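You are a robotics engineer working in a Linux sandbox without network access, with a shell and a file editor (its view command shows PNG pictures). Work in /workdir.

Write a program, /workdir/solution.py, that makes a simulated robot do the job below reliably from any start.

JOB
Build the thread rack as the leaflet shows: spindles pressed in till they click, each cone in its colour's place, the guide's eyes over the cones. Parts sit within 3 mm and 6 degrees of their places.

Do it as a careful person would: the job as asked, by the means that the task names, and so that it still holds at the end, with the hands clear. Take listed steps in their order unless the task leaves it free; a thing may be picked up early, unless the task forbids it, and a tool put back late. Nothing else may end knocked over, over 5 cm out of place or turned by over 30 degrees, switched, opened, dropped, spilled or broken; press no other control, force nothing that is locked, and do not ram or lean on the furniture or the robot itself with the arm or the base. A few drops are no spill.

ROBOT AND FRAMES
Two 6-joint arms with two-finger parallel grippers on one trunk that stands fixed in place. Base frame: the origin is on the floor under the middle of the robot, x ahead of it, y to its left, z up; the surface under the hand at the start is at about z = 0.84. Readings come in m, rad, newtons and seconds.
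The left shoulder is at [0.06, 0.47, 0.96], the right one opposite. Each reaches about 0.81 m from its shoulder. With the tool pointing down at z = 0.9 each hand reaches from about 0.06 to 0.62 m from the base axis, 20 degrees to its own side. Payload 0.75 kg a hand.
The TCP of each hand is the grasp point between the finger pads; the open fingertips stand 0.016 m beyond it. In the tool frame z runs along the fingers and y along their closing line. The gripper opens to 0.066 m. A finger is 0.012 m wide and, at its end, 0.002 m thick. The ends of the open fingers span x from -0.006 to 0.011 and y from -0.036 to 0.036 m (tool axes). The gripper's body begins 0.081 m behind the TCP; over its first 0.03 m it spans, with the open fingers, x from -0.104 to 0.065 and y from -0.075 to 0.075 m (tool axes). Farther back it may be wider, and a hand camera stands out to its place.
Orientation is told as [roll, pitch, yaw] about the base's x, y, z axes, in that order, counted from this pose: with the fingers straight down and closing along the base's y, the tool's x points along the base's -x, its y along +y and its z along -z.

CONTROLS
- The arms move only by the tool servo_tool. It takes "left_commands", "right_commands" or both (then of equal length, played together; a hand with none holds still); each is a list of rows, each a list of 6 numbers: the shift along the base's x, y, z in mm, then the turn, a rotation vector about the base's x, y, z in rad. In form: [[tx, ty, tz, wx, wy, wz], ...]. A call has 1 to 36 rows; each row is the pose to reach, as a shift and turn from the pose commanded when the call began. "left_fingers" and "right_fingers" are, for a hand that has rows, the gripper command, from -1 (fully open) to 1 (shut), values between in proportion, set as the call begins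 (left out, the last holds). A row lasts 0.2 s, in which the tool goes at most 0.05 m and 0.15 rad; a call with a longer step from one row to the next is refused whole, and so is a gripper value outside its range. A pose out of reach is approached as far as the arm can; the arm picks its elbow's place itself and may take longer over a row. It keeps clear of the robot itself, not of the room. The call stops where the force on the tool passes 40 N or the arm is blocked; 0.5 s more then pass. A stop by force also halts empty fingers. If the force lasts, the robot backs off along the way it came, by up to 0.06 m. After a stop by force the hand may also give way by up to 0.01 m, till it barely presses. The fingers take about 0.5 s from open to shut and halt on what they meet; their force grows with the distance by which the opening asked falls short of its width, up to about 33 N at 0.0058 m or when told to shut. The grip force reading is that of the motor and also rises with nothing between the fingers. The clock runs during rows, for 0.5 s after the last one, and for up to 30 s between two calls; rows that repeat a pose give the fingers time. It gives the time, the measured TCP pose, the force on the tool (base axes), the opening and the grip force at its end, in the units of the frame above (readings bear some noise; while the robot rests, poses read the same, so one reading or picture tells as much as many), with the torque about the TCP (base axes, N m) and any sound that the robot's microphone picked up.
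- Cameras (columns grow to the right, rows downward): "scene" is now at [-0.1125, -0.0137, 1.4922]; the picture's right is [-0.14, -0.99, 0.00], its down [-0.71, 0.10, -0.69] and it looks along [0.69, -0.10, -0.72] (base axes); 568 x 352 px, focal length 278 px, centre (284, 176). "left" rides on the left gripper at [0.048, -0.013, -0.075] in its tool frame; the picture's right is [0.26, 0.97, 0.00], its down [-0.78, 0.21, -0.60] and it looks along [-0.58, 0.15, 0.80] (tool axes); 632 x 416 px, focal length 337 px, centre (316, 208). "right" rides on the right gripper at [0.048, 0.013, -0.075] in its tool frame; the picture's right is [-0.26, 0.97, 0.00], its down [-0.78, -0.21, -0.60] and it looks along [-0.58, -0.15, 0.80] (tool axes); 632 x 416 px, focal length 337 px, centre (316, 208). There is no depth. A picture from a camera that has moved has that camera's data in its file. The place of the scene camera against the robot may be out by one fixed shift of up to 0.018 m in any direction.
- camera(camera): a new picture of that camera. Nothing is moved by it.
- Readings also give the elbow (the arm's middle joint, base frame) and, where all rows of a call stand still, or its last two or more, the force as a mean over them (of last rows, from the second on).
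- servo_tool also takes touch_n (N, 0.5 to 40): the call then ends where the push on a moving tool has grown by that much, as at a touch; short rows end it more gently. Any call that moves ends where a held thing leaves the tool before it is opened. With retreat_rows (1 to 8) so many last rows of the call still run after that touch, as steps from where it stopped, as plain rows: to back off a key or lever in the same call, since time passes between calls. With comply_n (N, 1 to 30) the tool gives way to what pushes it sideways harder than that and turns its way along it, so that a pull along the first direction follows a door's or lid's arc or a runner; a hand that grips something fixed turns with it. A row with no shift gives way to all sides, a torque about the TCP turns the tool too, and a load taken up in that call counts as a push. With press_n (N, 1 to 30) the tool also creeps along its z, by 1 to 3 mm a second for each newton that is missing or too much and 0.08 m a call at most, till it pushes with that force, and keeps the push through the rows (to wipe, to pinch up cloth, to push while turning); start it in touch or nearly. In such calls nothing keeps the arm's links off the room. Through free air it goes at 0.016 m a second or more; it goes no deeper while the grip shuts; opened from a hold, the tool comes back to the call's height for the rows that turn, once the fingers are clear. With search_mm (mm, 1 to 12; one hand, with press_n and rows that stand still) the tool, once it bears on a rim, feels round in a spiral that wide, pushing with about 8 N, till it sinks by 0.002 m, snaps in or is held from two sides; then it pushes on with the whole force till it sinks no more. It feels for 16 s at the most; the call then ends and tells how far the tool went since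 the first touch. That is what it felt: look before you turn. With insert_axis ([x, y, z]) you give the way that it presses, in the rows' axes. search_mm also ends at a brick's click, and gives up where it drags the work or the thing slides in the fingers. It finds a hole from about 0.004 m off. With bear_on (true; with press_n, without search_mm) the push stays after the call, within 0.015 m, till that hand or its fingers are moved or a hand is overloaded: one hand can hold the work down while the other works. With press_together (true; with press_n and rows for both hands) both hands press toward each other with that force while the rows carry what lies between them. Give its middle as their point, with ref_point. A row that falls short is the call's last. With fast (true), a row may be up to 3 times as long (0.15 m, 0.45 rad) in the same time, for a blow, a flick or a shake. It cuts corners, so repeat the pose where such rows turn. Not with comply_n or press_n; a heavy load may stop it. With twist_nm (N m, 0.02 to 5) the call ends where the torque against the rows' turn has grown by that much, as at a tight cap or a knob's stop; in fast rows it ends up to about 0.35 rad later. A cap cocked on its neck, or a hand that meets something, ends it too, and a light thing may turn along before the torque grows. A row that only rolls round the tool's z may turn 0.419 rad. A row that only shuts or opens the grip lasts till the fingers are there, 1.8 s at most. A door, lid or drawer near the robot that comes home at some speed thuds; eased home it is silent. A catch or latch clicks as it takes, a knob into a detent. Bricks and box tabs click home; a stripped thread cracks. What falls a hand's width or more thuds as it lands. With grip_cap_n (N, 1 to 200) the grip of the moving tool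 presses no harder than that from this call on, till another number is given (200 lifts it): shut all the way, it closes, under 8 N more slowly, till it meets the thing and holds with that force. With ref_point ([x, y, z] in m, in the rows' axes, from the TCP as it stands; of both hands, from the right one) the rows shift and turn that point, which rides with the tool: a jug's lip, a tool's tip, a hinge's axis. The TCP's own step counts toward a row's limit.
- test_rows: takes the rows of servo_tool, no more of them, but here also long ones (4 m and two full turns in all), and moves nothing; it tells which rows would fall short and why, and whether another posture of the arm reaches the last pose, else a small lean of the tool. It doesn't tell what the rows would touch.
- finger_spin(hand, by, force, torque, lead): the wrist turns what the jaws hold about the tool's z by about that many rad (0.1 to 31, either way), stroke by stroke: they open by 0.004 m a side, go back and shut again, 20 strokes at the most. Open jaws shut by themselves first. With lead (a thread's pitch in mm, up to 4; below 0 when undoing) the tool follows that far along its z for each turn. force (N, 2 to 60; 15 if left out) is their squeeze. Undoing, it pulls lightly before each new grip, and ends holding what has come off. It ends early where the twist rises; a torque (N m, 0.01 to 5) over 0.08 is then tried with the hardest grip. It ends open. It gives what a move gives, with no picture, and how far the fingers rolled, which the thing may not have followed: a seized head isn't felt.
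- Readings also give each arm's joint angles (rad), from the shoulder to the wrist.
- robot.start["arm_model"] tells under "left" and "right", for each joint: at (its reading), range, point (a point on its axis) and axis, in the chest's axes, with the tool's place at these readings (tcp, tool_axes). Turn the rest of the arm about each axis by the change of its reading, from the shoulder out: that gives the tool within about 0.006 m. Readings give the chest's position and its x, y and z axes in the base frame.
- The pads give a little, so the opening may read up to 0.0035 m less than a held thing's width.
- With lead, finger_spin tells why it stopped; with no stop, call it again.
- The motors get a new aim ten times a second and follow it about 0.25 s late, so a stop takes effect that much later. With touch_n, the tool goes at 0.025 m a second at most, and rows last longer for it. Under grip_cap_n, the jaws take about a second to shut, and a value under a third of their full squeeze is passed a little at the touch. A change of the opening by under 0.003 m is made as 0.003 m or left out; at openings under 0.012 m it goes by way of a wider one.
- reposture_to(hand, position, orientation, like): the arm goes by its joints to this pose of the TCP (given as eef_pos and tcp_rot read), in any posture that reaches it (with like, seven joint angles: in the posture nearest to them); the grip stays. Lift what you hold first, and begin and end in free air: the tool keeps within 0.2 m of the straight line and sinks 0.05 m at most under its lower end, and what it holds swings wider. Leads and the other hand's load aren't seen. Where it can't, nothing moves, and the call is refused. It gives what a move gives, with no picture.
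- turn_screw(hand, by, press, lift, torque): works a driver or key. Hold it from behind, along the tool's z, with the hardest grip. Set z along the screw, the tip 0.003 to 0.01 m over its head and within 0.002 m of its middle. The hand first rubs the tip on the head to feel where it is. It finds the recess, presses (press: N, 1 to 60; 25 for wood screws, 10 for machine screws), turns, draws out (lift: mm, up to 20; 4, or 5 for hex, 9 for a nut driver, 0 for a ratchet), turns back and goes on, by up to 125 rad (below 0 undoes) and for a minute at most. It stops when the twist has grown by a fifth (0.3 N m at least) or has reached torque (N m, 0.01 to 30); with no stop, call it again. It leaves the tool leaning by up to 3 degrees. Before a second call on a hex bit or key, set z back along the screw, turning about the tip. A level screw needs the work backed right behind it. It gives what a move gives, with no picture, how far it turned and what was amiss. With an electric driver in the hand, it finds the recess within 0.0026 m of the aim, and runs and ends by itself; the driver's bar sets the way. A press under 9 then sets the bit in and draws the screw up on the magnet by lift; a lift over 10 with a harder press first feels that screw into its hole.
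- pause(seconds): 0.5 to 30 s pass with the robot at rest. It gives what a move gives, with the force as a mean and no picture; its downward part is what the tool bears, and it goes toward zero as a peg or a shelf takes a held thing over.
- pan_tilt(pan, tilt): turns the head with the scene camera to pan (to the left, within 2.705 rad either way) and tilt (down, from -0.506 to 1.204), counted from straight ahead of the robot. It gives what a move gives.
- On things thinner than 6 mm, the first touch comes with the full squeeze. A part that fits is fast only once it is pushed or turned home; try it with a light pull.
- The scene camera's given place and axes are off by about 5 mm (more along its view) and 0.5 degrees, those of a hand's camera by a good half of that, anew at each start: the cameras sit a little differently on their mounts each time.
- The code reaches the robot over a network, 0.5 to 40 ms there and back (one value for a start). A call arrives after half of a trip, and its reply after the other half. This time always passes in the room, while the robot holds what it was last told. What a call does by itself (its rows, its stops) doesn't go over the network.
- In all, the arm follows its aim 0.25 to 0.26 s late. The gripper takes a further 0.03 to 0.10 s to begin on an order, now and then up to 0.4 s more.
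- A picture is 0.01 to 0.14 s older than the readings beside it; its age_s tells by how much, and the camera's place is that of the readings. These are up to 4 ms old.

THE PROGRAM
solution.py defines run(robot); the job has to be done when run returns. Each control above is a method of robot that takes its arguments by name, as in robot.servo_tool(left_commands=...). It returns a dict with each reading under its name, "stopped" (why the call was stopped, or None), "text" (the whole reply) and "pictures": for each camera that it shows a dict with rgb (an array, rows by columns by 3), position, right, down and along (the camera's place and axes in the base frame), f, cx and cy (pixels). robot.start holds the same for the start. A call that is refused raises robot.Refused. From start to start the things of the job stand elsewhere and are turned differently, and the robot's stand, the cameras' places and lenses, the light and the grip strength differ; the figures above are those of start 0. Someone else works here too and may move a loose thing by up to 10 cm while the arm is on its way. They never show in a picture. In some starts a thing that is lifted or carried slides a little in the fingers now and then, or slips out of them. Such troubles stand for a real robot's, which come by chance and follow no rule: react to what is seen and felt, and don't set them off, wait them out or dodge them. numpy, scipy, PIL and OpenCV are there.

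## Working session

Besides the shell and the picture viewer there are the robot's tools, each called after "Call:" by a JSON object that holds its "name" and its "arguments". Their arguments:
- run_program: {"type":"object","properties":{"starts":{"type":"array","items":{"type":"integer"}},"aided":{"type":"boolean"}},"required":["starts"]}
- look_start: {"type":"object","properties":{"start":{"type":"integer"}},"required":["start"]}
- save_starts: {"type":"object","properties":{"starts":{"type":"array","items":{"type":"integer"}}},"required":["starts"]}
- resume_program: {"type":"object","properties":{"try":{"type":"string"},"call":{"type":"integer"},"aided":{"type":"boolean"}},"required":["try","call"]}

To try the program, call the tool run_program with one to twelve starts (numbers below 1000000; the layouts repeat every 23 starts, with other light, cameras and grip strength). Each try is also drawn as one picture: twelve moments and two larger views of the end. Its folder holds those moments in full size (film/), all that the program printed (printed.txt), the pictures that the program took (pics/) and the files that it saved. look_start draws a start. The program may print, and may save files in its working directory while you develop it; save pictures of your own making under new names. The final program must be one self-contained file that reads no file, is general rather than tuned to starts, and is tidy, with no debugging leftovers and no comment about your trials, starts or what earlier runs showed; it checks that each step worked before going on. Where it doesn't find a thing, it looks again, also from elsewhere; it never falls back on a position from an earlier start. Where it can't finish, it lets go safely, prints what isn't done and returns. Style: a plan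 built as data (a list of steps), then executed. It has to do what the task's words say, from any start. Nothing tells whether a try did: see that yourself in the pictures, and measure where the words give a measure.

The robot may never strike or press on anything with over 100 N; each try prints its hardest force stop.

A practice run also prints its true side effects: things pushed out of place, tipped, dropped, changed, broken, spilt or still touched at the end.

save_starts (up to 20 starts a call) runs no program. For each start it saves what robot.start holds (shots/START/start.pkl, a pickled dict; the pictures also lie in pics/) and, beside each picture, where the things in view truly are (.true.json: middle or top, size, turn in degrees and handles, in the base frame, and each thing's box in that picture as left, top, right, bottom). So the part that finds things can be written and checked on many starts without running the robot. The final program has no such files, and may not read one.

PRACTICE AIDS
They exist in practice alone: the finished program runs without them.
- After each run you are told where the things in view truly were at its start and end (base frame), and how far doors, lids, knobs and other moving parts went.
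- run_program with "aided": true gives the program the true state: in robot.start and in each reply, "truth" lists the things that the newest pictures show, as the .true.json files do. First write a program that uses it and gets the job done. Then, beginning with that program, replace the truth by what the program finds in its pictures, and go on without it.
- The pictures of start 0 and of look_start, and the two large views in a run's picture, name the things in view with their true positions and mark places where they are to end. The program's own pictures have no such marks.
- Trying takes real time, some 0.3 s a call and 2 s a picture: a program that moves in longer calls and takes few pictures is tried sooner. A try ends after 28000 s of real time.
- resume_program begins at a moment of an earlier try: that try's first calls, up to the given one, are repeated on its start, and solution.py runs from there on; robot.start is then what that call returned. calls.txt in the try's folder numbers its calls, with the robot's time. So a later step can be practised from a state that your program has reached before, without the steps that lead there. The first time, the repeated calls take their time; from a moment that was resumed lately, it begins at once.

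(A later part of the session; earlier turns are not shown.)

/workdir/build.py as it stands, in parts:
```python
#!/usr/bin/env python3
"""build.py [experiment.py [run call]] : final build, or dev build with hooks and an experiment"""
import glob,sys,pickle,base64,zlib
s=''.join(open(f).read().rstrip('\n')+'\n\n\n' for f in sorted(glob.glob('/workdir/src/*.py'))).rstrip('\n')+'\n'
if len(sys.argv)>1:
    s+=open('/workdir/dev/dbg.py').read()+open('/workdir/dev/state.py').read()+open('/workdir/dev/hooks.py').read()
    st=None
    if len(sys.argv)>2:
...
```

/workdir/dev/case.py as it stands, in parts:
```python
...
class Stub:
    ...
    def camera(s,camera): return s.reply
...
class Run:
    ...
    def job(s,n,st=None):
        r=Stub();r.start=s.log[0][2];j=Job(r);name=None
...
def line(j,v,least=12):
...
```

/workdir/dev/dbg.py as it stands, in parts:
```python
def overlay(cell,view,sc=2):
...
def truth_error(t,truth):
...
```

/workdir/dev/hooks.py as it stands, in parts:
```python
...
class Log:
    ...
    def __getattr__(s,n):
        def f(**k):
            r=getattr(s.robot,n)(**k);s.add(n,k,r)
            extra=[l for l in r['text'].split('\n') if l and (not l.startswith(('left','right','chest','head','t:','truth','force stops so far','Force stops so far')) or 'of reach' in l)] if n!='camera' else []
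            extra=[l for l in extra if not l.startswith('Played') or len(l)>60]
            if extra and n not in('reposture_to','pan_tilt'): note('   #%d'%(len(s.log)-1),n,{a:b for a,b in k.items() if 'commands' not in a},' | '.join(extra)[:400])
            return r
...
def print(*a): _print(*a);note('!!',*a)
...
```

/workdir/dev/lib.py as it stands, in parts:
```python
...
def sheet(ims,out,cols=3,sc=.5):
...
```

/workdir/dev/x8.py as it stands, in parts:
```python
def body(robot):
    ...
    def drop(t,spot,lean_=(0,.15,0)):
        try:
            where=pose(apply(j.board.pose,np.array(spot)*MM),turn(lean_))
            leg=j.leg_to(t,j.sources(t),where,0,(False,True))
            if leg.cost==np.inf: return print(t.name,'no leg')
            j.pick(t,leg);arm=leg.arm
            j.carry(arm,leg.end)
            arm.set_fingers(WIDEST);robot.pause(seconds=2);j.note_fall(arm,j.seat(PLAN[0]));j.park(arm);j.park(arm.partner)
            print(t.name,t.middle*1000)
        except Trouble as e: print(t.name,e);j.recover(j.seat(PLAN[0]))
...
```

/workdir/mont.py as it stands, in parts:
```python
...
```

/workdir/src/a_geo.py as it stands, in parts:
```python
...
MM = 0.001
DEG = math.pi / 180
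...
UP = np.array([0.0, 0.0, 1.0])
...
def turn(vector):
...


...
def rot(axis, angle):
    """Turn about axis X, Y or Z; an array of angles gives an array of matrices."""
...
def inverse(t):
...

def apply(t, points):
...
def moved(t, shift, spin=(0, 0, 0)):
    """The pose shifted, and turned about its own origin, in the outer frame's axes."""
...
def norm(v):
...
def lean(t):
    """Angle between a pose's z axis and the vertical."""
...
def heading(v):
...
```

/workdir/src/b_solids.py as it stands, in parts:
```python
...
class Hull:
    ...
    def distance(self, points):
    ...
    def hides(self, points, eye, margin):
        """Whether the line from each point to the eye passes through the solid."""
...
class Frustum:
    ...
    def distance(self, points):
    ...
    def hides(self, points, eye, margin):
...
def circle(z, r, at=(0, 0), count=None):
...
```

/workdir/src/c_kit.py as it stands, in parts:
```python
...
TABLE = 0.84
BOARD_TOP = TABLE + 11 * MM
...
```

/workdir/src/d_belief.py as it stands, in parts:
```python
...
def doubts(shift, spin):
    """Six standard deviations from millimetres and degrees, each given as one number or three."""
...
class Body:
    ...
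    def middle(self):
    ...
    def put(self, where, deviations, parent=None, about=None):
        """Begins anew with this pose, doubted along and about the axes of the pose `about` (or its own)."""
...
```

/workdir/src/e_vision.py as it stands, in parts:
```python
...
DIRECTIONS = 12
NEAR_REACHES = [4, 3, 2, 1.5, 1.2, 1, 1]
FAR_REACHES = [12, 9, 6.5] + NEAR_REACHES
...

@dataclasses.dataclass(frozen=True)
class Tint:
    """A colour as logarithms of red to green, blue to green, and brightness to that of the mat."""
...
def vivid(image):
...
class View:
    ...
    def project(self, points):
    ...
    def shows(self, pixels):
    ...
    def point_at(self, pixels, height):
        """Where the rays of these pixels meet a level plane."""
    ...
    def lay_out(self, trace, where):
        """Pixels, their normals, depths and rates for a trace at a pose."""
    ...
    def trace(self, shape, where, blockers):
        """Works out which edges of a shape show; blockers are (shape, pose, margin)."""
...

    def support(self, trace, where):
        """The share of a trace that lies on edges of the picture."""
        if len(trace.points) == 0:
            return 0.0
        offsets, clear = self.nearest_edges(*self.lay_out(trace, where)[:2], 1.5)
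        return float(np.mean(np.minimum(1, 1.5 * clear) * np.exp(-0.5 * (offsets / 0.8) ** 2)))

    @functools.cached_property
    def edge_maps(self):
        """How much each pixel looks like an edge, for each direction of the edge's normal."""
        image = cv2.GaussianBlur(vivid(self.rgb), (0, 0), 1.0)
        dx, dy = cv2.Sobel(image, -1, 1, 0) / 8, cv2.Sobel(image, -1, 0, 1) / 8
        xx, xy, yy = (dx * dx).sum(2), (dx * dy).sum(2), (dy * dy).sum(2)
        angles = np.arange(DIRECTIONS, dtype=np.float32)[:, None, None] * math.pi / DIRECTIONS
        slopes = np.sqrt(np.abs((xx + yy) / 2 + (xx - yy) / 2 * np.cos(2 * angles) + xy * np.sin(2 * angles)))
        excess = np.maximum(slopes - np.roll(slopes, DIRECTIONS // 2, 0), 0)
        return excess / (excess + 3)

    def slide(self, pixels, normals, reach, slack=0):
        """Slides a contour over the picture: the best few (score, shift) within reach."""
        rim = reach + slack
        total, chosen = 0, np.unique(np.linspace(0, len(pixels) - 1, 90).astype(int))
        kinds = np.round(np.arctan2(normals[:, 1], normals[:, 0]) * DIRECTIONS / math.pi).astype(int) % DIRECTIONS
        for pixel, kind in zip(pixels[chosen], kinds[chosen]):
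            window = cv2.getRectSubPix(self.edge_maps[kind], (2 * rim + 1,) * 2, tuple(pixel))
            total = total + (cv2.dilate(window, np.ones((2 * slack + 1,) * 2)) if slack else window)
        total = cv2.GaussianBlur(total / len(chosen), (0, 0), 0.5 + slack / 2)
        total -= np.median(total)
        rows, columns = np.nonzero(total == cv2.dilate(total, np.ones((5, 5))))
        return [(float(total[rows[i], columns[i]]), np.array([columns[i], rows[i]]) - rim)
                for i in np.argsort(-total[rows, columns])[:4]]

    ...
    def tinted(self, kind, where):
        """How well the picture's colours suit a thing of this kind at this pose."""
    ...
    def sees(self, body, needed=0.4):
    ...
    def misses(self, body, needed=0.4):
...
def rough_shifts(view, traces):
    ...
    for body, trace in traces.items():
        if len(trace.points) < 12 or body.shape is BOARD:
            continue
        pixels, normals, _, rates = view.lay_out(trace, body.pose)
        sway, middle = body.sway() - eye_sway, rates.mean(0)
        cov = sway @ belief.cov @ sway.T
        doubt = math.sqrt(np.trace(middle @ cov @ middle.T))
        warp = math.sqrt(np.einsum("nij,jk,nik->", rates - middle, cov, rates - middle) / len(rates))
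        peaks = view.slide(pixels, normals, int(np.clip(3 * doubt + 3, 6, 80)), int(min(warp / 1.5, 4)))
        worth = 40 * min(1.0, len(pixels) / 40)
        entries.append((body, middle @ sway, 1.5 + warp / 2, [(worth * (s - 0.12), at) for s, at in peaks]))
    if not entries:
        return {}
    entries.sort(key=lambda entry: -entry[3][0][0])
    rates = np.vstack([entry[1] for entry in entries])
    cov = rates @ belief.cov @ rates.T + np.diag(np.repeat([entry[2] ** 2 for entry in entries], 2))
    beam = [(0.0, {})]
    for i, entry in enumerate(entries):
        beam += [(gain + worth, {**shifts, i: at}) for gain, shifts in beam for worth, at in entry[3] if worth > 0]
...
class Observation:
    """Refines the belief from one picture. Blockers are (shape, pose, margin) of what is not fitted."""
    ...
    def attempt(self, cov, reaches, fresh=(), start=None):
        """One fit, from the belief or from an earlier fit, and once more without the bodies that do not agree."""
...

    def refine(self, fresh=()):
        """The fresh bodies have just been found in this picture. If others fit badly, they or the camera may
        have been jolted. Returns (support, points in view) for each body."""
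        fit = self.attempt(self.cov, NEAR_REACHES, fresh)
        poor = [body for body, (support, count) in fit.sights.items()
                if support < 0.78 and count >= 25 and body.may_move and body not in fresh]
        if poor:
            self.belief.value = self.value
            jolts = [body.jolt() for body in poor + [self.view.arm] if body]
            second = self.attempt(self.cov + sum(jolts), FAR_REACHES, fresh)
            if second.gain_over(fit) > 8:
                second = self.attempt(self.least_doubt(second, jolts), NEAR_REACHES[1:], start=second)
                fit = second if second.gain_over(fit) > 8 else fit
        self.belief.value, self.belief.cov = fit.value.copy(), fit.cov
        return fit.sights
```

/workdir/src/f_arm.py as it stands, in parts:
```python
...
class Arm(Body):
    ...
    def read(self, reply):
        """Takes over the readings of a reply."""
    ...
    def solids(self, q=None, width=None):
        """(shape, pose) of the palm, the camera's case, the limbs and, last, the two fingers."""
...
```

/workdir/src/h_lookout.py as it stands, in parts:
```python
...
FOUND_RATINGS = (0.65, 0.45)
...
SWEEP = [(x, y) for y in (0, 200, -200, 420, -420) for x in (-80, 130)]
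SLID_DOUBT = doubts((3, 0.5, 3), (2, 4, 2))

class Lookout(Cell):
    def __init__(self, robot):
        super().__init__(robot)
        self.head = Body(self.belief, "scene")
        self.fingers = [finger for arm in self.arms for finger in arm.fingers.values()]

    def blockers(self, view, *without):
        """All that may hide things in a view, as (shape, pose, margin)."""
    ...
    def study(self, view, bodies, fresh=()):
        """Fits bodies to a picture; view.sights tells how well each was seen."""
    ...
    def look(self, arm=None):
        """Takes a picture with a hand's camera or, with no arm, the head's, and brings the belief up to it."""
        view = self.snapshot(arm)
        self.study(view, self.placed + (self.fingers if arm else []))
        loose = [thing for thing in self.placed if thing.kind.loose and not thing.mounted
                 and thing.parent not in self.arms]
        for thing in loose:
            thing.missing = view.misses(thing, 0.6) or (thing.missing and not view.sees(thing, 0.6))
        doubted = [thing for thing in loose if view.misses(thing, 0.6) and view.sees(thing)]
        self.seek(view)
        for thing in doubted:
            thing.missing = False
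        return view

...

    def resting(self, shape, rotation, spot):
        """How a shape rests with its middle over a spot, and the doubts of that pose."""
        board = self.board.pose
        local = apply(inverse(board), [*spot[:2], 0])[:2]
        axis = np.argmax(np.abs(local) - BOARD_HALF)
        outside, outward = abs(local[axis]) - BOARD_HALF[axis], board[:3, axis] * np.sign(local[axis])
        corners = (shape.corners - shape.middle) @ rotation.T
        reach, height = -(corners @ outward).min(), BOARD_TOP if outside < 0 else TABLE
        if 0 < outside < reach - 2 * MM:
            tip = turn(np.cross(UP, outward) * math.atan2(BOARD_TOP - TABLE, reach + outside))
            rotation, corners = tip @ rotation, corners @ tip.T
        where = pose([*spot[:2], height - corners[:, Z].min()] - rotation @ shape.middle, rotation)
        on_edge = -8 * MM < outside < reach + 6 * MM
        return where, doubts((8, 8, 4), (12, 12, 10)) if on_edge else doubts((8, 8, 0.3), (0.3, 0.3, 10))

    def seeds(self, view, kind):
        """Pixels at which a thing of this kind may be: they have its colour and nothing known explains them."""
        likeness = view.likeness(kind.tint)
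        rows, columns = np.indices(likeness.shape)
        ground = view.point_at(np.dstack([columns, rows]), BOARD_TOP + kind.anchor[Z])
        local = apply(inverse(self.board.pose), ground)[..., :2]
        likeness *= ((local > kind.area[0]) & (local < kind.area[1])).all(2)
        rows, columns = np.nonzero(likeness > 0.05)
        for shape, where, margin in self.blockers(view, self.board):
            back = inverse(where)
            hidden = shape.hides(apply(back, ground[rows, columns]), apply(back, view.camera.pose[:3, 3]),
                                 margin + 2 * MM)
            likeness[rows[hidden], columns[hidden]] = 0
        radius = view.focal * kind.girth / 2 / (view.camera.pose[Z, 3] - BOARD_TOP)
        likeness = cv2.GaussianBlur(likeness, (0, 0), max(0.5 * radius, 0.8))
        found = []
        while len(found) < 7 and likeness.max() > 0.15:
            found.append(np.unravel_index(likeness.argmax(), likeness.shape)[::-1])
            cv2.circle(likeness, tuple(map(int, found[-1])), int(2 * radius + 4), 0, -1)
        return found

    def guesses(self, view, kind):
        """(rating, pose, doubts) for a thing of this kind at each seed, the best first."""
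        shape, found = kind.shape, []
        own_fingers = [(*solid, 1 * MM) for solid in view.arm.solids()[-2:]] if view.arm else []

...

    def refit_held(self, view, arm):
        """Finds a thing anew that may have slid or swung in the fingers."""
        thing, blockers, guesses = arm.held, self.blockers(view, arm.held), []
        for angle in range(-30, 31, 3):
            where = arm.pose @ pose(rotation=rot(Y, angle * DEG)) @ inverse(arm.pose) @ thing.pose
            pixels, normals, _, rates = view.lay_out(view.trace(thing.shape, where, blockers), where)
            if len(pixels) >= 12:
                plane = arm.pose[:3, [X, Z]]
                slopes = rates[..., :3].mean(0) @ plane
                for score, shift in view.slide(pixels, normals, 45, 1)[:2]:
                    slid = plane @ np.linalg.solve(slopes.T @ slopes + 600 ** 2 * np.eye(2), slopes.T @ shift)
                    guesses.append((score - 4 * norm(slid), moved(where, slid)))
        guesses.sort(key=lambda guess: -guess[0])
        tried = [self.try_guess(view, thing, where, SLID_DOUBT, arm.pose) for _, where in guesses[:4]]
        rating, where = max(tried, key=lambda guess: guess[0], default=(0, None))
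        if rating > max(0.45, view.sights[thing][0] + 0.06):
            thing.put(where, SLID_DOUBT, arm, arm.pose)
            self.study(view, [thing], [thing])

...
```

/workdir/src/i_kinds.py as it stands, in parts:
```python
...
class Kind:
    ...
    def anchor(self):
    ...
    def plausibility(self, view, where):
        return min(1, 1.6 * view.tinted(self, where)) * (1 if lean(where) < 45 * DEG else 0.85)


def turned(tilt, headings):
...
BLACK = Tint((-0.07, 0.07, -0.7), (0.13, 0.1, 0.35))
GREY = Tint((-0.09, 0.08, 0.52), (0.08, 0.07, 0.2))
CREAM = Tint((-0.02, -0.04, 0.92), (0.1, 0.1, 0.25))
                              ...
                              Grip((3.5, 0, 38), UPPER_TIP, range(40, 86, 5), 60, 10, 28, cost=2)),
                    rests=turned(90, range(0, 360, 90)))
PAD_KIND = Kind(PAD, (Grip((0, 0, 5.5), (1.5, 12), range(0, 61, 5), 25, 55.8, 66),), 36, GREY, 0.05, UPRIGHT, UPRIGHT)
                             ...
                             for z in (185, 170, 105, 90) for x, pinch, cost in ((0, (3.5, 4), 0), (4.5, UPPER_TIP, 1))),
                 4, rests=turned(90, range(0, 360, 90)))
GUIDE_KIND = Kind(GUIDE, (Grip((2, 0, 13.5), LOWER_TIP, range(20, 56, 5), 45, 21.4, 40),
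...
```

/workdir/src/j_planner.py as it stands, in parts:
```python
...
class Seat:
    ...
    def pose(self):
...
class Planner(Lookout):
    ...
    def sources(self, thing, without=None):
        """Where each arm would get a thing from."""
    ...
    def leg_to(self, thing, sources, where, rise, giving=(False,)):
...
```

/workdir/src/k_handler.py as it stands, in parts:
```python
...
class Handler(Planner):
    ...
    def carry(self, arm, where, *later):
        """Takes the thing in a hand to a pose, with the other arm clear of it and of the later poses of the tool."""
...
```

```bash
cd /workdir; grep -v "step " runs/028_start29/detail.txt | cut -c1-150 | tail -22;  cat /tmp/t3.txt | cut -c1-330 | sed 's/spi:[^ ]* //g; s/hol:R[^ +]* //g; s/\(red\|yel\|blu\):R[^ +]* //g'
```

```text
   #92 servo_tool {'right_fingers': -1.0} heard: thud
!! holder the left arm has no free way back
  > recover #96 2.9s 
!! Traceback (most recent call last):
  File "solution.py", line 2166, in dev_run
    try: body(L)
         ~~~~^^^
  File "solution.py", line 2229, in body
    drop(min(j.pads,key=lambda t:t.middle[0]),(30,60,110),(.1,0,0))
         ~~~^^^^^^^^^^^^^^^^^^^^^^^^^^^^^^^^^
  File "solution.py", line 2229, in <lambda>
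    drop(min(j.pads,key=lambda t:t.middle[0]),(30,60,110),(.1,0,0))
                                 ^^^^^^^^
  File "solution.py", line 480, in middle
    return apply(self.pose, self.shape.middle)
                 ^^^^^^^^^
  File "solution.py", line 471, in pose
    own = self.offset @ small_move(self.belief.value[self.part])
          ~~~~~~~~~~~~^~~~~~~~~~~~~~~~~~~~~~~~~~~~~~~~~~~~~~~~~~
ValueError: matmul: Input operand 0 does not have enough dimensions (has 0, gufunc core with signature (n?,k),(k,m?)->(n?,m?) requires 1)

!! calls 97 pics 15 t 278.1 real 342
0 [46. -9.] 25s pad:R55/5(7.0)* pad:L25/5(0.7)+R25/5(1.7) pad:L30/5(3.2) mas:L70/90(1.1)+R70/170(1.2) gui:R50/13(1.5)
1 [46. -4.] 89s pad:L25/5(0.7)+R20/5(1.5) pad:L45/5(2.8) pad:L35/5(1.2) mas:L95/185(5.2) gui:R65/16(4.3)*
2 [ 51. -14.] 12s pad:R35/5(2.6) pad:R35/5(3.4) pad:L45/5(3.0) mas:L70/90(1.1)+R70/185(1.3) gui:R50/13(1.6)
3 [51. -4.] 84s pad:R50/5(7.1)* pad:L45/5(5.4) pad:L35/5(1.3) mas:L70/90(1.1)+R80/185(1.7) gui:R45/13(1.0)+L35/2(1.2)+R80/16(4.0)
4 [51.  1.] 28s pad:L60/5(6.6)* pad:L40/5(2.4) pad:L35/5(1.3) hol:L42/21(1.9) mas:L85/170(3.1) gui:R35/2(1.2)+L90/16(5.2)
5 [46. -9.] 29s pad:L25/5(0.7)+R20/5(1.4) pad:L25/5(0.8)+R25/5(1.7) pad:L30/5(2.1) mas:L70/90(1.1)+R70/170(1.2) gui:R50/13(1.5)
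6 [46. -9.] 23s pad:R35/5(2.6) pad:L25/5(0.8)+R25/5(1.7) pad:NONE mas:L70/90(1.1)+R70/170(1.2) gui:R50/13(1.5)
7 [51. -4.] 87s pad:L25/5(0.6)+R35/5(1.8) pad:L45/5(5.0) pad:L35/5(3.1) mas:L70/90(1.1)+R80/185(1.7) gui:R45/13(1.0)+L35/2(1.2)+R80/16(4.0)
```

```bash
cd /workdir && cut -c1-150 runs/028_start29/detail.txt | sed -n '/spindle \[378/,/holder the left/p' | head -34; grep -n "#9[0-9]\|^8[0-9]\|^7[0-9]" runs/028_start29/calls.txt | head -0
```

```text
!! spindle [378.7 338.9 885. ]
#43 look left 3.8s boa92/30 bas91/147[1 0 0] spi74/105[1 0 0] fin91/78 fin80/78 LOST: pad spindle spindle guide
#45 look left 4.6s boa88/24 bas95/60[1 0 0] spi76/108[1 0 0] fin95/78 fin78/78 LOST: pad spindle spindle guide
      step l z 897.7 miss [-0.   1.6 -1.1] F [-4.3  5.3  1.4] w 31.6
      step l z 894.5 miss [ 1.   2.1 -0.4] F [-4.5  4.3  1.5] w 31.6
      step l z 891.2 miss [ 0.1  1.3 -0.6] F [-6.   5.3  1.2] w 31.6
      step l z 888.0 miss [ 0.4  2.  -0.8] F [-6.1  4.4  1. ] w 31.6
      step l z 888.0 miss [-0.5  0.7 -0.6] F [ 4.5 -4.6 -2. ] w 31.6
  > grasp #51 42.9s True spindle w 8.5 F 34
      step l z 897.7 miss [-0.5 -0.5 -1. ] F [ 1.1 -2.  -5.4] w 8.5
      step l z 907.5 miss [-0.4 -0.7 -1.7] F [ 0.3 -0.9 -4.9] w 8.5
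#55 look left 3.7s boa80/27 bas88/114[1 0 0] spi61/105[1 0 0] fin95/57 fin48/74 LOST: pad spindle spindle guide
  > refit_held #55 0.2s 0.62
!! spindle the left arm does not reach
  > recover #57 5.6s 
#62 look left 4.0s boa91/77 bas90/179[0 1 0] pad92/53[0 1 0] hol98/13[0 0 0] spi34/93 spi24/130 gui87/137[0 1 0] mas82/181[1 1 0] fin95/78 fin85/78 LO
#64 look left 1.9s boa94/79 bas90/217[0 1 0] pad84/54[0 1 0] hol98/19[0 1 0] spi29/102 spi28/114 gui87/113[0 1 0] mas95/173[1 1 0] fin94/78 fin86/78 L
      step l z 1022.9 miss [-0.7 -0.9  0.8] F [0.9 0.4 2.2] w 33.7
      step l z 1020.9 miss [-0.5 -0.7 -0.2] F [0.  0.  2.1] w 33.7
      step l z 1018.9 miss [-1.4 -1.  -0.7] F [0.3 1.3 2.5] w 33.7
      step l z 1018.9 miss [-0.7 -1.4  0. ] F [ 4.6  0.1 -0.3] w 33.7
  > grasp #69 42.6s True mast w 10.9 F 33
      step l z 1028.7 miss [ 0.7 -1.2 -1.9] F [ 1.1  1.1 -4.3] w 10.9
      step l z 1038.6 miss [ 0.2 -0.6 -1.6] F [ 1.3 -0.1 -5.2] w 10.9
      step l z 1048.4 miss [ 0.  -0.2 -1.3] F [ 0.5  1.3 -4.4] w 10.9
#74 look left 2.3s boa93/73 bas89/282[0 1 0] pad92/28[0 1 0] hol96/59[0 1 0] spi38/76 spi38/85 gui89/74[0 1 0] mas95/75[1 1 0] fin94/58 fin51/71 LOST:
!! mast the left arm does not reach
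  > recover #76 5.0s 
#79 look right 1.5s bas69/171[0 0 0] red87/27[-1 0 0] hol83/149[-1 1 0] gui72/38[0 1 0] fin93/75 fin96/78 LOST: pad spindle spindle
#81 look right 1.3s bas62/100[0 0 0] hol77/141[-1 0 0] fin94/76 fin97/78 LOST: pad spindle spindle
      step r z 891.5 miss [ 0.  -0.9 -1.8] F [4.9 2.5 1.2] w 56.1
      step r z 887.5 miss [-0.2 -0.5 -2.2] F [1.  1.2 2.2] w 56.1
      step r z 883.4 miss [-0.5 -1.3 -1.9] F [1.5 0.9 1.5] w 56.1
      step r z 879.3 miss [ 0.8 -1.1  0.2] F [4.1 2.5 1.4] w 56.1
```

```bash
cd /workdir && python3 - <<'EOF'
s=open('/workdir/dev/x8.py').read()
s=s.replace("j.carry(arm,leg.end)","j.carry(arm,j.leg_to(t,j.sources(t),where,0,(False,True)).end)").replace("min(j.pads,key=lambda t:t.middle[0])","min((t for t in j.pads if t.known),key=lambda t:t.middle[0])")
open('/workdir/dev/x8.py','w').write(s)
s=open('/workdir/dev/hooks.py').read()
s=s.replace("        if extra and n not","        extra=[l for l in extra if not l.startswith('stops so far')]\n            if extra and n not").replace("            extra=[l for l in extra if not l.startswith('Played') or len(l)>60]\n            extra=[l","            extra=[l for l in extra if not l.startswith('Played') or len(l)>60]\n            extra=[l")
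open('/workdir/dev/hooks.py','w').write(s)
EOF
sed -n 17,23p dev/hooks.py | cut -c1-120; ./build.py x8.py 025_start29 21
```

```text
        def f(**k):
            r=getattr(s.robot,n)(**k);s.add(n,k,r)
            extra=[l for l in r['text'].split('\n') if l and (not l.startswith(('left','right','chest','head','t:','trut
            extra=[l for l in extra if not l.startswith('Played') or len(l)>60]
            extra=[l for l in extra if not l.startswith('stops so far')]
            if extra and n not in('reposture_to','pan_tilt'): note('   #%d'%(len(s.log)-1),n,{a:b for a,b in k.items() i
            return r
2238 lines
```

Call:
{"name": "resume_program", "arguments": {"try": "025_start29", "call": 21, "aided": true}}

```text
start 29: the program ran to its end; ended at 418 s after 143 calls; force stops 0; side effects: none; picture: runs/029_start29/film.png
truly, at the start (base frame, m): cone pad middle [0.33, 0.185, 0.855], turned 132.0 degrees; cone holder middle [0.403, -0.267, 0.869], turned -94.0 degrees; cone pad middle [0.416, 0.251, 0.855], turned -73.0 degrees; cone holder middle [0.296, -0.24, 0.864], turned -165.0 degrees; cone pad middle [0.643, 0.212, 0.844], turned -150.0 degrees; cone holder middle [0.58, -0.3, 0.869], turned 104.0 degrees; cone of thread middle [0.555, -0.37, 0.904], turned -90.0 degrees; cone of thread middle [0.304, -0.523, 0.862], turned 1.0 degrees; cone of thread middle [0.407, -0.442, 0.904], turned 27.0 degrees; square mast middle [0.51, 0.235, 0.951], turned -90.0 degrees; thread guide middle [0.374, -0.09, 0.862], turned -90.0 degrees; spindle middle [0.365, 0.09, 0.896], turned -90.0 degrees; spindle middle [0.46, 0.09, 0.896], turned -90.0 degrees; spindle middle [0.555, 0.09, 0.896], turned -90.0 degrees; thread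 kit board middle [0.46, -0.09, 0.86], turned -90.0 degrees; thread rack base middle [0.525, -0.09, 0.873], turned -90.0 degrees
truly, at the end (base frame, m): cone pad middle [0.49, -0.028, 0.873], turned 43.0 degrees; cone holder middle [0.462, -0.26, 0.869], turned -44.0 degrees; cone pad middle [0.416, 0.251, 0.855], turned -73.0 degrees; cone holder middle [0.296, -0.24, 0.864], turned -165.0 degrees; cone pad middle [0.643, 0.212, 0.844], turned -150.0 degrees; cone holder middle [0.58, -0.3, 0.869], turned 104.0 degrees; cone of thread middle [0.555, -0.37, 0.904], turned -90.0 degrees; cone of thread middle [0.304, -0.523, 0.862], turned 1.0 degrees; cone of thread middle [0.407, -0.442, 0.904], turned 26.0 degrees; square mast middle [0.375, 0.218, 0.857], turned -2.0 degrees; thread guide middle [0.374, -0.09, 0.862], turned -90.0 degrees; spindle middle [0.354, -0.029, 0.859], turned 40.0 degrees; spindle middle [0.443, 0.335, 0.845], turned -93.0 degrees; spindle middle [0.519, -0.091, 0.874], turned 175.0 degrees
spindle [364.1  34.7 896. ]
spindle [378.2 338.2 885. ]
spindle [523.1 -43.3 896. ]
mast [367.  150.5 951. ]
holder [ 461.6 -264.2  869. ]
pad [490.2 -28.3 855.5]
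calls 144 pics 29 t 418.1 real 507
```

```bash
cd /workdir && ls runs/029_start29/*.jpg | tail -11 | tr '\n' ' '; python3 mont.py /tmp/m.png 3 0.45 $(ls runs/029_start29/*.jpg | tail -11 | head -9)
```

```text
runs/029_start29/o0122.jpg runs/029_start29/o0125.jpg runs/029_start29/o0127.jpg runs/029_start29/o0129.jpg runs/029_start29/o0131.jpg runs/029_start29/o0133.jpg runs/029_start29/o0135.jpg runs/029_start29/o0137.jpg runs/029_start29/o0139.jpg runs/029_start29/o0141.jpg runs/029_start29/o0143.jpg 
```

View /tmp/m.png

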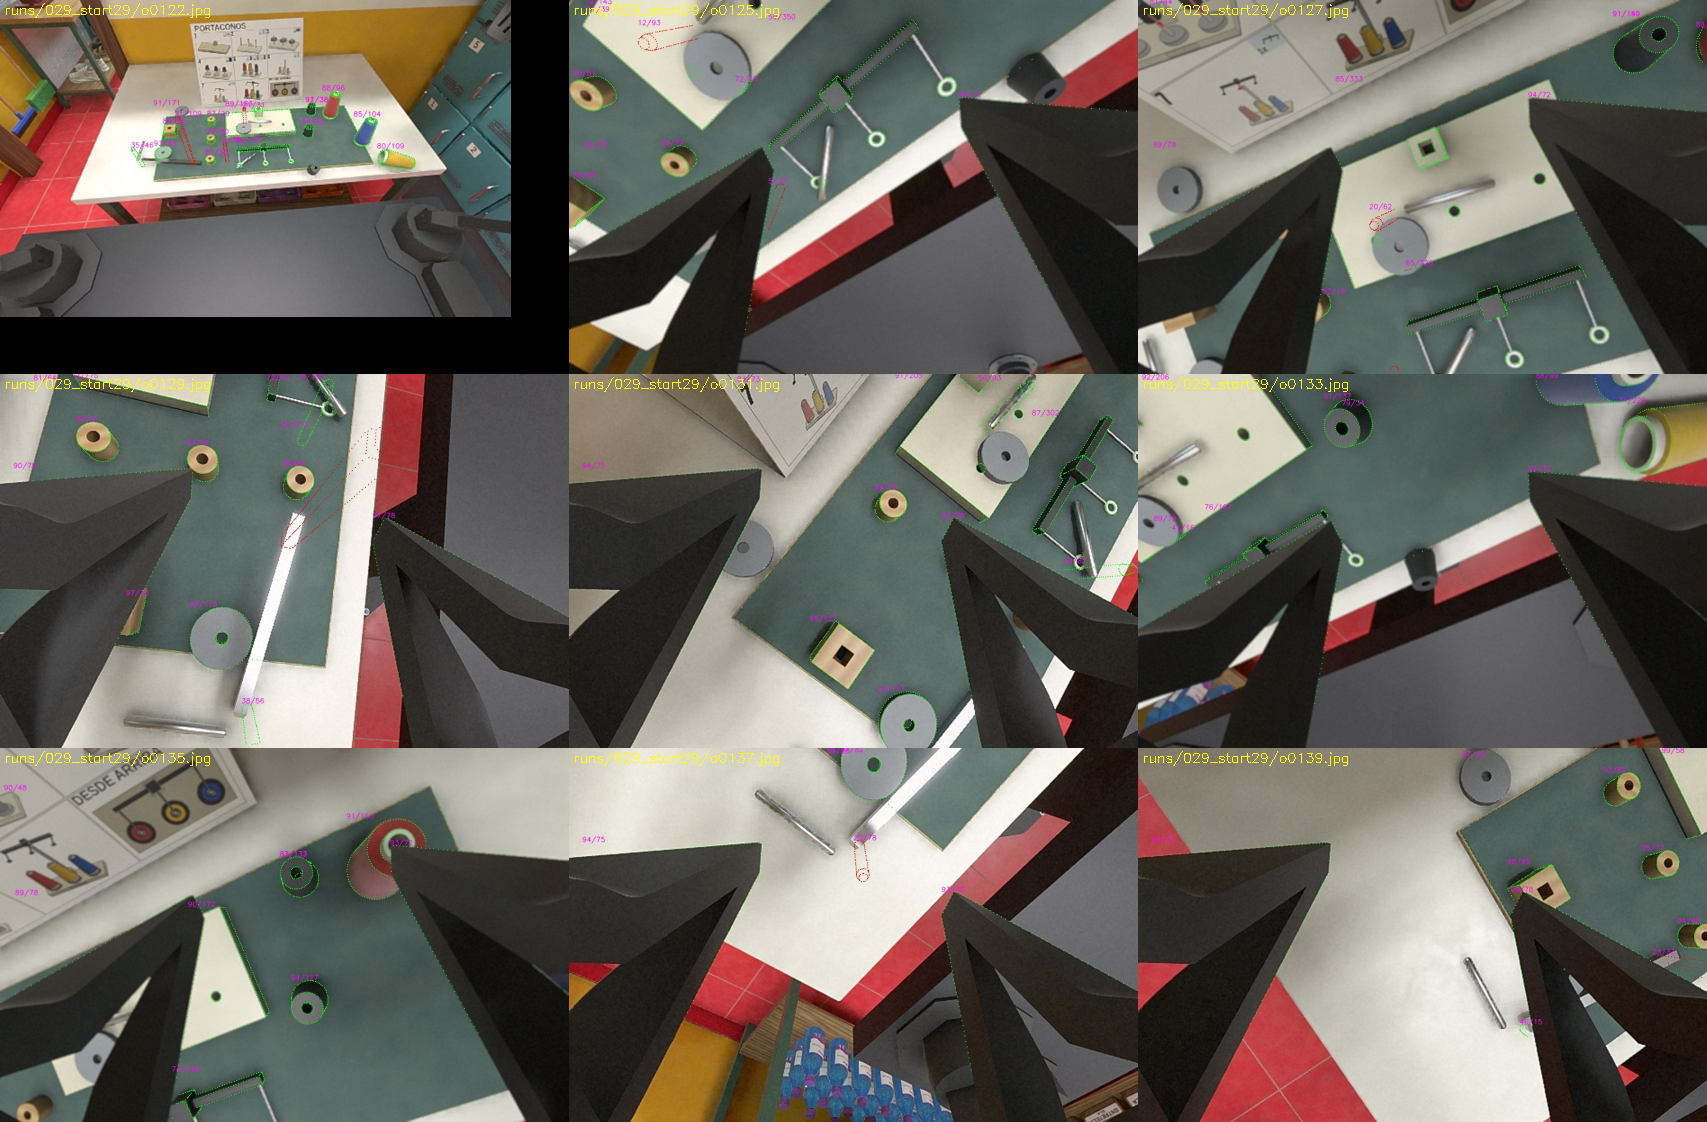

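```bash
cd /workdir && export OMP_NUM_THREADS=1 OPENBLAS_NUM_THREADS=1; cat /tmp/t3.txt | cut -c1-330 | sed 's/spi:[^ ]* //g; s/hol:R[^ +]* //g; s/\(red\|yel\|blu\):R[^ +]* //g; s/mas:.*+.* gui/gui/; s/gui:R[^ +]*$//' | tail -n +9; python3 - <<'EOF'
s=open('src/e_vision.py').read()
a=s.index('    @functools.cached_property\n    def edge_maps');b=s.index('    def slide(')
s=s[:a]+'''    @functools.cached_property
    def edge_maps(self):
        return edge_maps(self.rgb)

'''+s[b:]
s=s.replace('''@dataclasses.dataclass
class Trace:''','''def edge_maps(rgb):
    """How much each pixel looks like an edge, for each direction of the edge's normal."""
    image = cv2.GaussianBlur(vivid(rgb), (0, 0), 1.0)
    dx, dy = cv2.Sobel(image, -1, 1, 0) / 8, cv2.Sobel(image, -1, 0, 1) / 8
    xx, xy, yy = (dx * dx).sum(2), (dx * dy).sum(2), (dy * dy).sum(2)
    angles = np.arange(DIRECTIONS, dtype=np.float32)[:, None, None] * math.pi / DIRECTIONS
    slopes = np.sqrt(np.abs((xx + yy) / 2 + (xx - yy) / 2 * np.cos(2 * angles) + xy * np.sin(2 * angles)))
    excess = np.maximum(slopes - np.roll(slopes, DIRECTIONS // 2, 0), 0)
    return excess / (excess + 3)


def peaks(scores, least, radius, count):
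    """(row, column) of the highest scores that lie well apart."""
    scores, found = scores.copy(), []
    while len(found) < count and scores.max() > least:
        found.append(np.unravel_index(scores.argmax(), scores.shape))
        cv2.circle(scores, (int(found[-1][1]), int(found[-1][0])), int(radius), 0, -1)
    return found


def rod_scores(edges, length, width):
    """For each pixel, how well a pair of straight edges runs past it, and the direction of their normal."""
    angles, half = np.arange(4 * DIRECTIONS) * math.pi / DIRECTIONS / 4, int(length / 2 + width)
    across, along = np.indices((2 * half + 1,) * 2)[::-1] - half
    best, direction = np.zeros(edges.shape[1:], np.float32), np.zeros(edges.shape[1:])
    for i, angle in enumerate(angles):
        u, v = np.tensordot(rot(Z, angle)[:2, :2].T, [across, along], 1)
        lines = [np.maximum(1 - np.abs(u - side * width / 2), 0) * (np.abs(v) < length / 2) for side in (1, -1)]
        score = np.min([cv2.filter2D(edges[round(i / 4) % DIRECTIONS], -1, line / line.sum()) for line in lines], 0)
        best, direction = np.maximum(best, score), np.where(score > best, angle, direction)
    return best, direction


@dataclasses.dataclass
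class Trace:''')
s=s.replace("def refine(self, fresh=()):","def refine(self, fresh=(), reaches=NEAR_REACHES):").replace("fit = self.attempt(self.cov, NEAR_REACHES, fresh)","fit = self.attempt(self.cov, reaches, fresh)")
s=s.replace("        peaks = view.slide(","        found = view.slide(").replace("for s, at in peaks]","for s, at in found]")
open('src/e_vision.py','w').write(s)

s=open('src/h_lookout.py').read()
a=s.index('    def resting(');b=s.index('    def refit_held(')
s=s[:a]+'''    def resting(self, shape, rotation, spot):
        """How a shape rests with its middle over a spot, and the doubts of that pose."""
        corners, height, deviations = (shape.corners - shape.middle) @ rotation.T, TABLE, RESTING_DOUBT
        for floor in self.located:
            if floor.kind.floor and floor.shape is not shape:
                far_corner = floor.shape.solids[0].corners.max(0)
                local, top = apply(inverse(floor.pose), [*spot[:2], TABLE])[:2], floor.pose[Z, 3] + far_corner[Z]
                axis = np.argmax(np.abs(local) - far_corner[:2])
                outside, outward = abs(local[axis]) - far_corner[axis], floor.pose[:3, axis] * np.sign(local[axis])
                reach = -(corners @ outward).min()
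                if outside < 0:
                    height = top
                elif outside < reach - 2 * MM:
                    tip = turn(np.cross(UP, outward) * math.atan2(top - height, reach + outside))
                    rotation, corners = tip @ rotation, corners @ tip.T
                if -8 * MM < outside < reach + 6 * MM:
                    deviations = TIPPED_DOUBT
        return pose([*spot[:2], height - corners[:, Z].min()] - rotation @ shape.middle, rotation), deviations

    def ground(self, view, kind):
        """The pixels of a grid over the area of a kind, and whether the view shows each spot unhidden."""
        xs, ys = (np.arange(*ends, GRID) for ends in kind.area.T)
        height = kind.anchor[Z] if kind.stances else kind.girth / 2
        points = apply(self.board.pose, np.dstack([*np.meshgrid(xs, ys), np.full((len(ys), len(xs)), height)]))
        pixels, eye = view.project(points), view.camera.pose[:3, 3]
        coarse, shown = points[::2, ::2].reshape(-1, 3), view.shows(pixels[::2, ::2]).ravel()
        for shape, where, margin in self.blockers(view, *[thing for thing in self.things if thing.kind.floor]):
            back = inverse(where)
            shown[shown] = ~shape.hides(apply(back, coarse[shown]), apply(back, eye), margin + 2 * MM)
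        shown = shown.reshape(points[::2, ::2].shape[:2]).repeat(2, 0).repeat(2, 1)
        return pixels.astype(np.float32), shown[:len(ys), :len(xs)]

    def seeds(self, view, kind):
        """(pixel, stances) where a thing of this kind may be: its colour is there or, for a rod, its two long edges."""
        pixels, shown = self.ground(view, kind)
        size = kind.girth / GRID
        if kind.stances:
            likeness = cv2.remap(view.likeness(kind.tint), pixels, None, cv2.INTER_LINEAR) * shown
            blobs = cv2.GaussianBlur(likeness, (0, 0), size / 4) - 0.6 * cv2.GaussianBlur(likeness, (0, 0), size)
            return [(pixels[spot], kind.stances) for spot in peaks(blobs, 0.08, size, 9)]
        edges = edge_maps(cv2.remap(view.rgb, pixels, None, cv2.INTER_LINEAR)) * ndimage.binary_erosion(shown)
        scores, normals = rod_scores(edges, kind.shape.height / GRID, size)
        board_yaw = heading(self.board.pose[:3, X])
        return [(pixels[spot], turned(90, (board_yaw + normals[spot]) / DEG + np.array([90, -90])))
                for spot in peaks(scores, 0.15, 2 * size, 6)]

    def guesses(self, view, kind):
        """(rating, pose, doubts) for a thing of this kind at each seed, the best first."""
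        shape, found = kind.shape, []
        own_fingers = [(*solid, 1 * MM) for solid in view.arm.solids()[-2:]] if view.arm else []

        def placed(pixel, rotation):
            height = BOARD_TOP + kind.anchor[Z] * abs(rotation[Z, Z])
            for _ in range(3):
                middle = view.point_at(pixel, height) + rotation @ (shape.middle - kind.anchor)
                where, deviations = self.resting(shape, rotation, middle)
                height = apply(where, kind.anchor)[Z]
            return where, deviations

        for seed, stances in self.seeds(view, kind):
            rated = []
            for rotation in stances:
                where, _ = placed(seed, rotation)
                pixels, normals, depth, _ = view.lay_out(view.trace(shape, where, own_fingers), where)
                if len(pixels) >= 12:
                    reach = int(0.7 * view.focal * min(shape.size, 2 * kind.girth) / depth.mean()) + 2
                    score, shift = view.slide(pixels, normals, reach)[0]
                    where, deviations = placed(seed + shift, rotation)
                    rated.append((score * kind.plausibility(view, where), where, deviations))
            found += sorted(rated, key=lambda guess: -guess[0])[:3]
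        return sorted(found, key=lambda guess: -guess[0])

    def try_guess(self, view, thing, where, deviations, about=None, reaches=NEAR_REACHES):
        """Fits a thing from a guessed pose and rates the fit; the belief is left as it was."""
        kept = self.belief.value.copy(), self.belief.cov.copy(), thing.parent, thing.offset, thing.missing
        blockers = self.blockers(view, thing)
        self.belief.cov[:] = 0
        thing.put(where, deviations, about=pose(apply(where, thing.shape.middle)) if about is None else about)
        support, count = Observation(view, [thing], blockers).refine([thing], reaches)[thing]
        where = thing.pose
        self.belief.value, self.belief.cov, thing.parent, thing.offset, thing.missing = kept
        return support * min(1, count / 25), where

    def credibility(self, view, kind, where):
        """What a fit's rating is worth: by its colour, by how much of it shows, and by whether it can be there."""
        shape, middle = kind.shape, apply(where, kind.shape.middle)
        body = apply(where, np.vstack([shape.skin, kind.anchor]))
        if min(other.shape.distance(apply(inverse(other.pose), body)).min() for other in self.located) < -4.5 * MM:
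            return 0.0
        if body[:, Z].min() < TABLE - 4 * MM or (not view.arm and any(
                kind is other and norm(middle - spot) < 20 * MM for other, spot in self.disproved)):
            return 0.0
        shown, whole = (len(view.trace(shape, where, blockers).points) for blockers in (self.blockers(view), []))
        return kind.plausibility(view, where) * min(1.0, 0.45 + 0.7 * shown / max(whole, 1))

    def candidates(self, view, thing, count):
        """(rating, pose, doubts) of fits for a lost thing. A hand's camera also tries it perched on something."""
        found, eye = [], view.camera.pose[:3, 3]
        for _, guess, deviations in self.guesses(view, thing.kind)[:count]:
            support, where = self.try_guess(view, thing, guess, deviations)
            found.append((support * self.credibility(view, thing.kind, where), where, deviations))
            if view.arm and thing.kind.grips and found[-1][0] < 0.75:
                sight = eye - apply(guess, thing.shape.middle)
                support, where = self.try_guess(view, thing, moved(guess, sight * 8 * MM / sight[Z]), PERCHED_DOUBT,
                                                reaches=FAR_REACHES[2:])
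                found.append(((support - 0.1) * self.credibility(view, thing.kind, where), where, PERCHED_DOUBT))
        return sorted(found, key=lambda guess: -guess[0])

    def seek(self, view):
        """Seeks all lost things in a picture, first the plain ones, which may hide part of the others."""
        kinds = dict.fromkeys(thing.kind for thing in self.things if thing.kind.loose)
        for needed, kind in itertools.product(FOUND_RATINGS, kinds):
            lost = [thing for thing in self.things if thing.kind is kind and not thing.known and not thing.mounted]
            for rating, where, deviations in self.candidates(view, lost[0], 2 * len(lost) + 3) if lost else ():
                if not lost or rating < needed or not self.credibility(view, kind, where):
                    continue
                middle = apply(where, kind.shape.middle)
                thing = min(lost, key=lambda t: 0.2 if t.offset is None else norm(t.middle - middle))
                if not view.sees(thing) or rating > view.sights[thing][0] * kind.plausibility(view, thing.pose) + 0.08:
                    lost.remove(thing)
                    thing.put(where, deviations * [4, 4, 1, 1, 1, 1], about=pose(middle))
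                    self.study(view, [thing], [thing])

'''+s[b:]
s=s.replace("SLID_DOUBT =","GRID = 2 * MM\nRESTING_DOUBT = doubts((8, 8, 0.3), (0.3, 0.3, 10))\nTIPPED_DOUBT = doubts((8, 8, 4), (12, 12, 10))\nPERCHED_DOUBT = doubts(9, 12)\nSLID_DOUBT =")
s=s.replace("        self.fingers = [finger for arm in self.arms for finger in arm.fingers.values()]\n","        self.fingers = [finger for arm in self.arms for finger in arm.fingers.values()]\n        self.disproved = []\n")
s=s.replace('''        doubted = [thing''','''        self.disproved += [(thing.kind, thing.middle) for thing in loose if arm and view.misses(thing, 0.3)]
        doubted = [thing''')
open('src/h_lookout.py','w').write(s)
s=open('src/i_kinds.py').read()
s=s.replace("GREY = Tint((-0.09, 0.08, 0.52), (0.08, 0.07, 0.2))","GREY = Tint((-0.08, 0.07, 0.45), (0.08, 0.06, 0.3))")
s=s.replace("        return min(1, 1.6 * view.tinted(self, where)) * (1 if lean(where) < 45 * DEG else 0.85)","        if not self.tint:\n            return 1.0\n        return min(1, 1.6 * view.tinted(self, where)) * (1 if lean(where) < 45 * DEG else 0.85)")
s=s.replace("                    rests=turned(90, range(0, 360, 90)))","                    girth=0.01, rests=turned(90, range(0, 360, 90)))").replace("4, rests=turned(90, range(0, 360, 90)))","4, girth=0.012, rests=turned(90, range(0, 360, 90)))")
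open('src/i_kinds.py','w').write(s)
EOF
cat > dev/v6.py <<'EOF'
exec(open('/workdir/dev/case.py').read())
R=Run(sys.argv[1]);ns=list(map(int,sys.argv[2].split(',')));ims=[]
for n in ns:
    j,arm=R.job(n)
    for t in j.things:
        if t.missing: t.offset=None
    lost=[t for t in j.things if not t.known];t0=time.time()
    v=j.look(arm);ims.append(overlay(j,v))
    def d(t):
        e=truth_error(t,j.truth);return '%s%d/%d%s t%.0f'%(t.name[:3],v.sights[t][0]*100,v.sights[t][1],'?' if e is None else (t.middle*1000).round().astype(int) if norm(e[0])>12 else 'ok%.0f'%norm(e[0]),lean(t.pose)/DEG)
    print(n,'%.0fs'%(time.time()-t0),' | '.join(d(t) for t in lost if t.known),'  LOST',*[t.name[:3] for t in lost if not t.known])
sheet(ims,'/tmp/m.png',3,.45)
EOF
python3 dev/v6.py 029_start29 122,125,127,129,131,133,137,139,141
```

```text
8 [51. -4.] 94s pad:L25/5(0.6)+R35/5(1.6) pad:L45/5(5.4) pad:L50/5(5.7) hol:L42/21(2.6) gui:R45/13(1.0)+L35/2(1.2)+R80/16(4.0)
9 [46. -9.] 29s pad:L25/5(0.9)+R20/5(1.4) pad:L50/5(5.6) pad:L35/5(3.8) 
10 [46. -9.] 31s pad:R40/5(4.4) pad:L25/5(0.7)+R35/5(2.8) pad:L35/5(1.7) 
11 [46. -4.] 98s pad:L25/5(0.6)+R25/5(1.5) pad:L45/5(2.8) pad:L25/5(1.5) mas:L95/185(5.2) 
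12 [ 46. -19.] 15s pad:R20/5(1.9) pad:R45/5(3.3) pad:L50/5(5.2)* 
13 [ 46. -14.] 17s pad:R50/5(5.4)* pad:R40/5(5.9) pad:L40/5(2.1) 
14 [51. -4.] 106s pad:L25/5(0.6)+R35/5(1.6) pad:L45/5(5.1) pad:L35/5(1.2) hol:L48/21(2.3) gui:R45/13(1.0)+L35/2(1.2)+R80/16(4.0)
15 [46. -9.] 35s pad:R40/5(3.7) pad:L50/5(7.6) pad:L35/5(1.5) 
16 [46. -9.] 38s pad:L25/5(0.7)+R20/5(1.4) pad:L25/5(0.9)+R25/5(1.7) pad:L40/5(2.9) 
17 [ 46. -14.] 28s pad:L25/5(0.8)+R35/5(1.4) pad:L25/5(0.9)+R15/5(1.5) pad:L45/5(6.4)* 
18 [46. -9.] 31s pad:R40/5(3.1) pad:L25/5(0.8)+R25/5(1.7) pad:L30/5(2.9) 
19 [ 46. -19.] 19s pad:L25/5(0.6)+R35/5(1.2) pad:L25/5(0.8)+R15/5(1.4) pad:L55/5(6.6)* 
20 [51. -4.] 102s pad:L25/5(0.6)+R35/5(1.6) pad:L45/5(5.4) pad:NONE gui:R45/13(1.0)+L35/2(1.2)+R80/16(4.0)
21 [46. -9.] 33s pad:R55/5(7.0)* pad:L25/5(0.8)+R25/5(1.7) pad:L35/5(1.2) 
22 [46. -9.] 29s pad:R55/5(6.8)* pad:L25/5(0.8)+R25/5(1.7) pad:L35/5(1.3) 
122 6s hol94/42ok0 t0 | spi90/44[305 -39 854] t90 | spi75/23[305 -39 855] t89 | mas65/122[255 -44 846] t90   LOST pad pad
125 15s pad85/141ok0 t0 | spi51/87[269 104 845] t90 | spi41/106ok4 t90 | mas46/88[ 306 -112  845] t91   LOST pad spi
127 9s spi61/100[657   3 845] t90 | spi43/86[ 592 -145  858] t91 | spi62/95[657   4 845] t89 | mas77/162[ 670 -154  855] t84   LOST pad
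129 6s spi59/101[268  -3 845] t90 | spi53/114[519  43 857] t90 | spi48/75[279 -41 845] t90 | mas82/175[383 273 857] t82   LOST pad
131 7s pad87/135ok0 t0 | spi59/105[613  -2 852] t91 | spi64/57[610  95 848] t94 | spi64/3[612  22 845] t93 | mas58/209[601 111 866] t94   LOST
133 7s spi56/86ok1 t90   LOST pad mas
137 4s spi62/106ok2 t90 | mas84/113ok1 t90   LOST pad
139 5s spi86/104ok3 t90 | mas75/156[490 510 855] t90   LOST pad
141 6s spi58/77[ 270 -276  845] t90 | mas46/174[ 270 -227  846] t90   LOST pad
```

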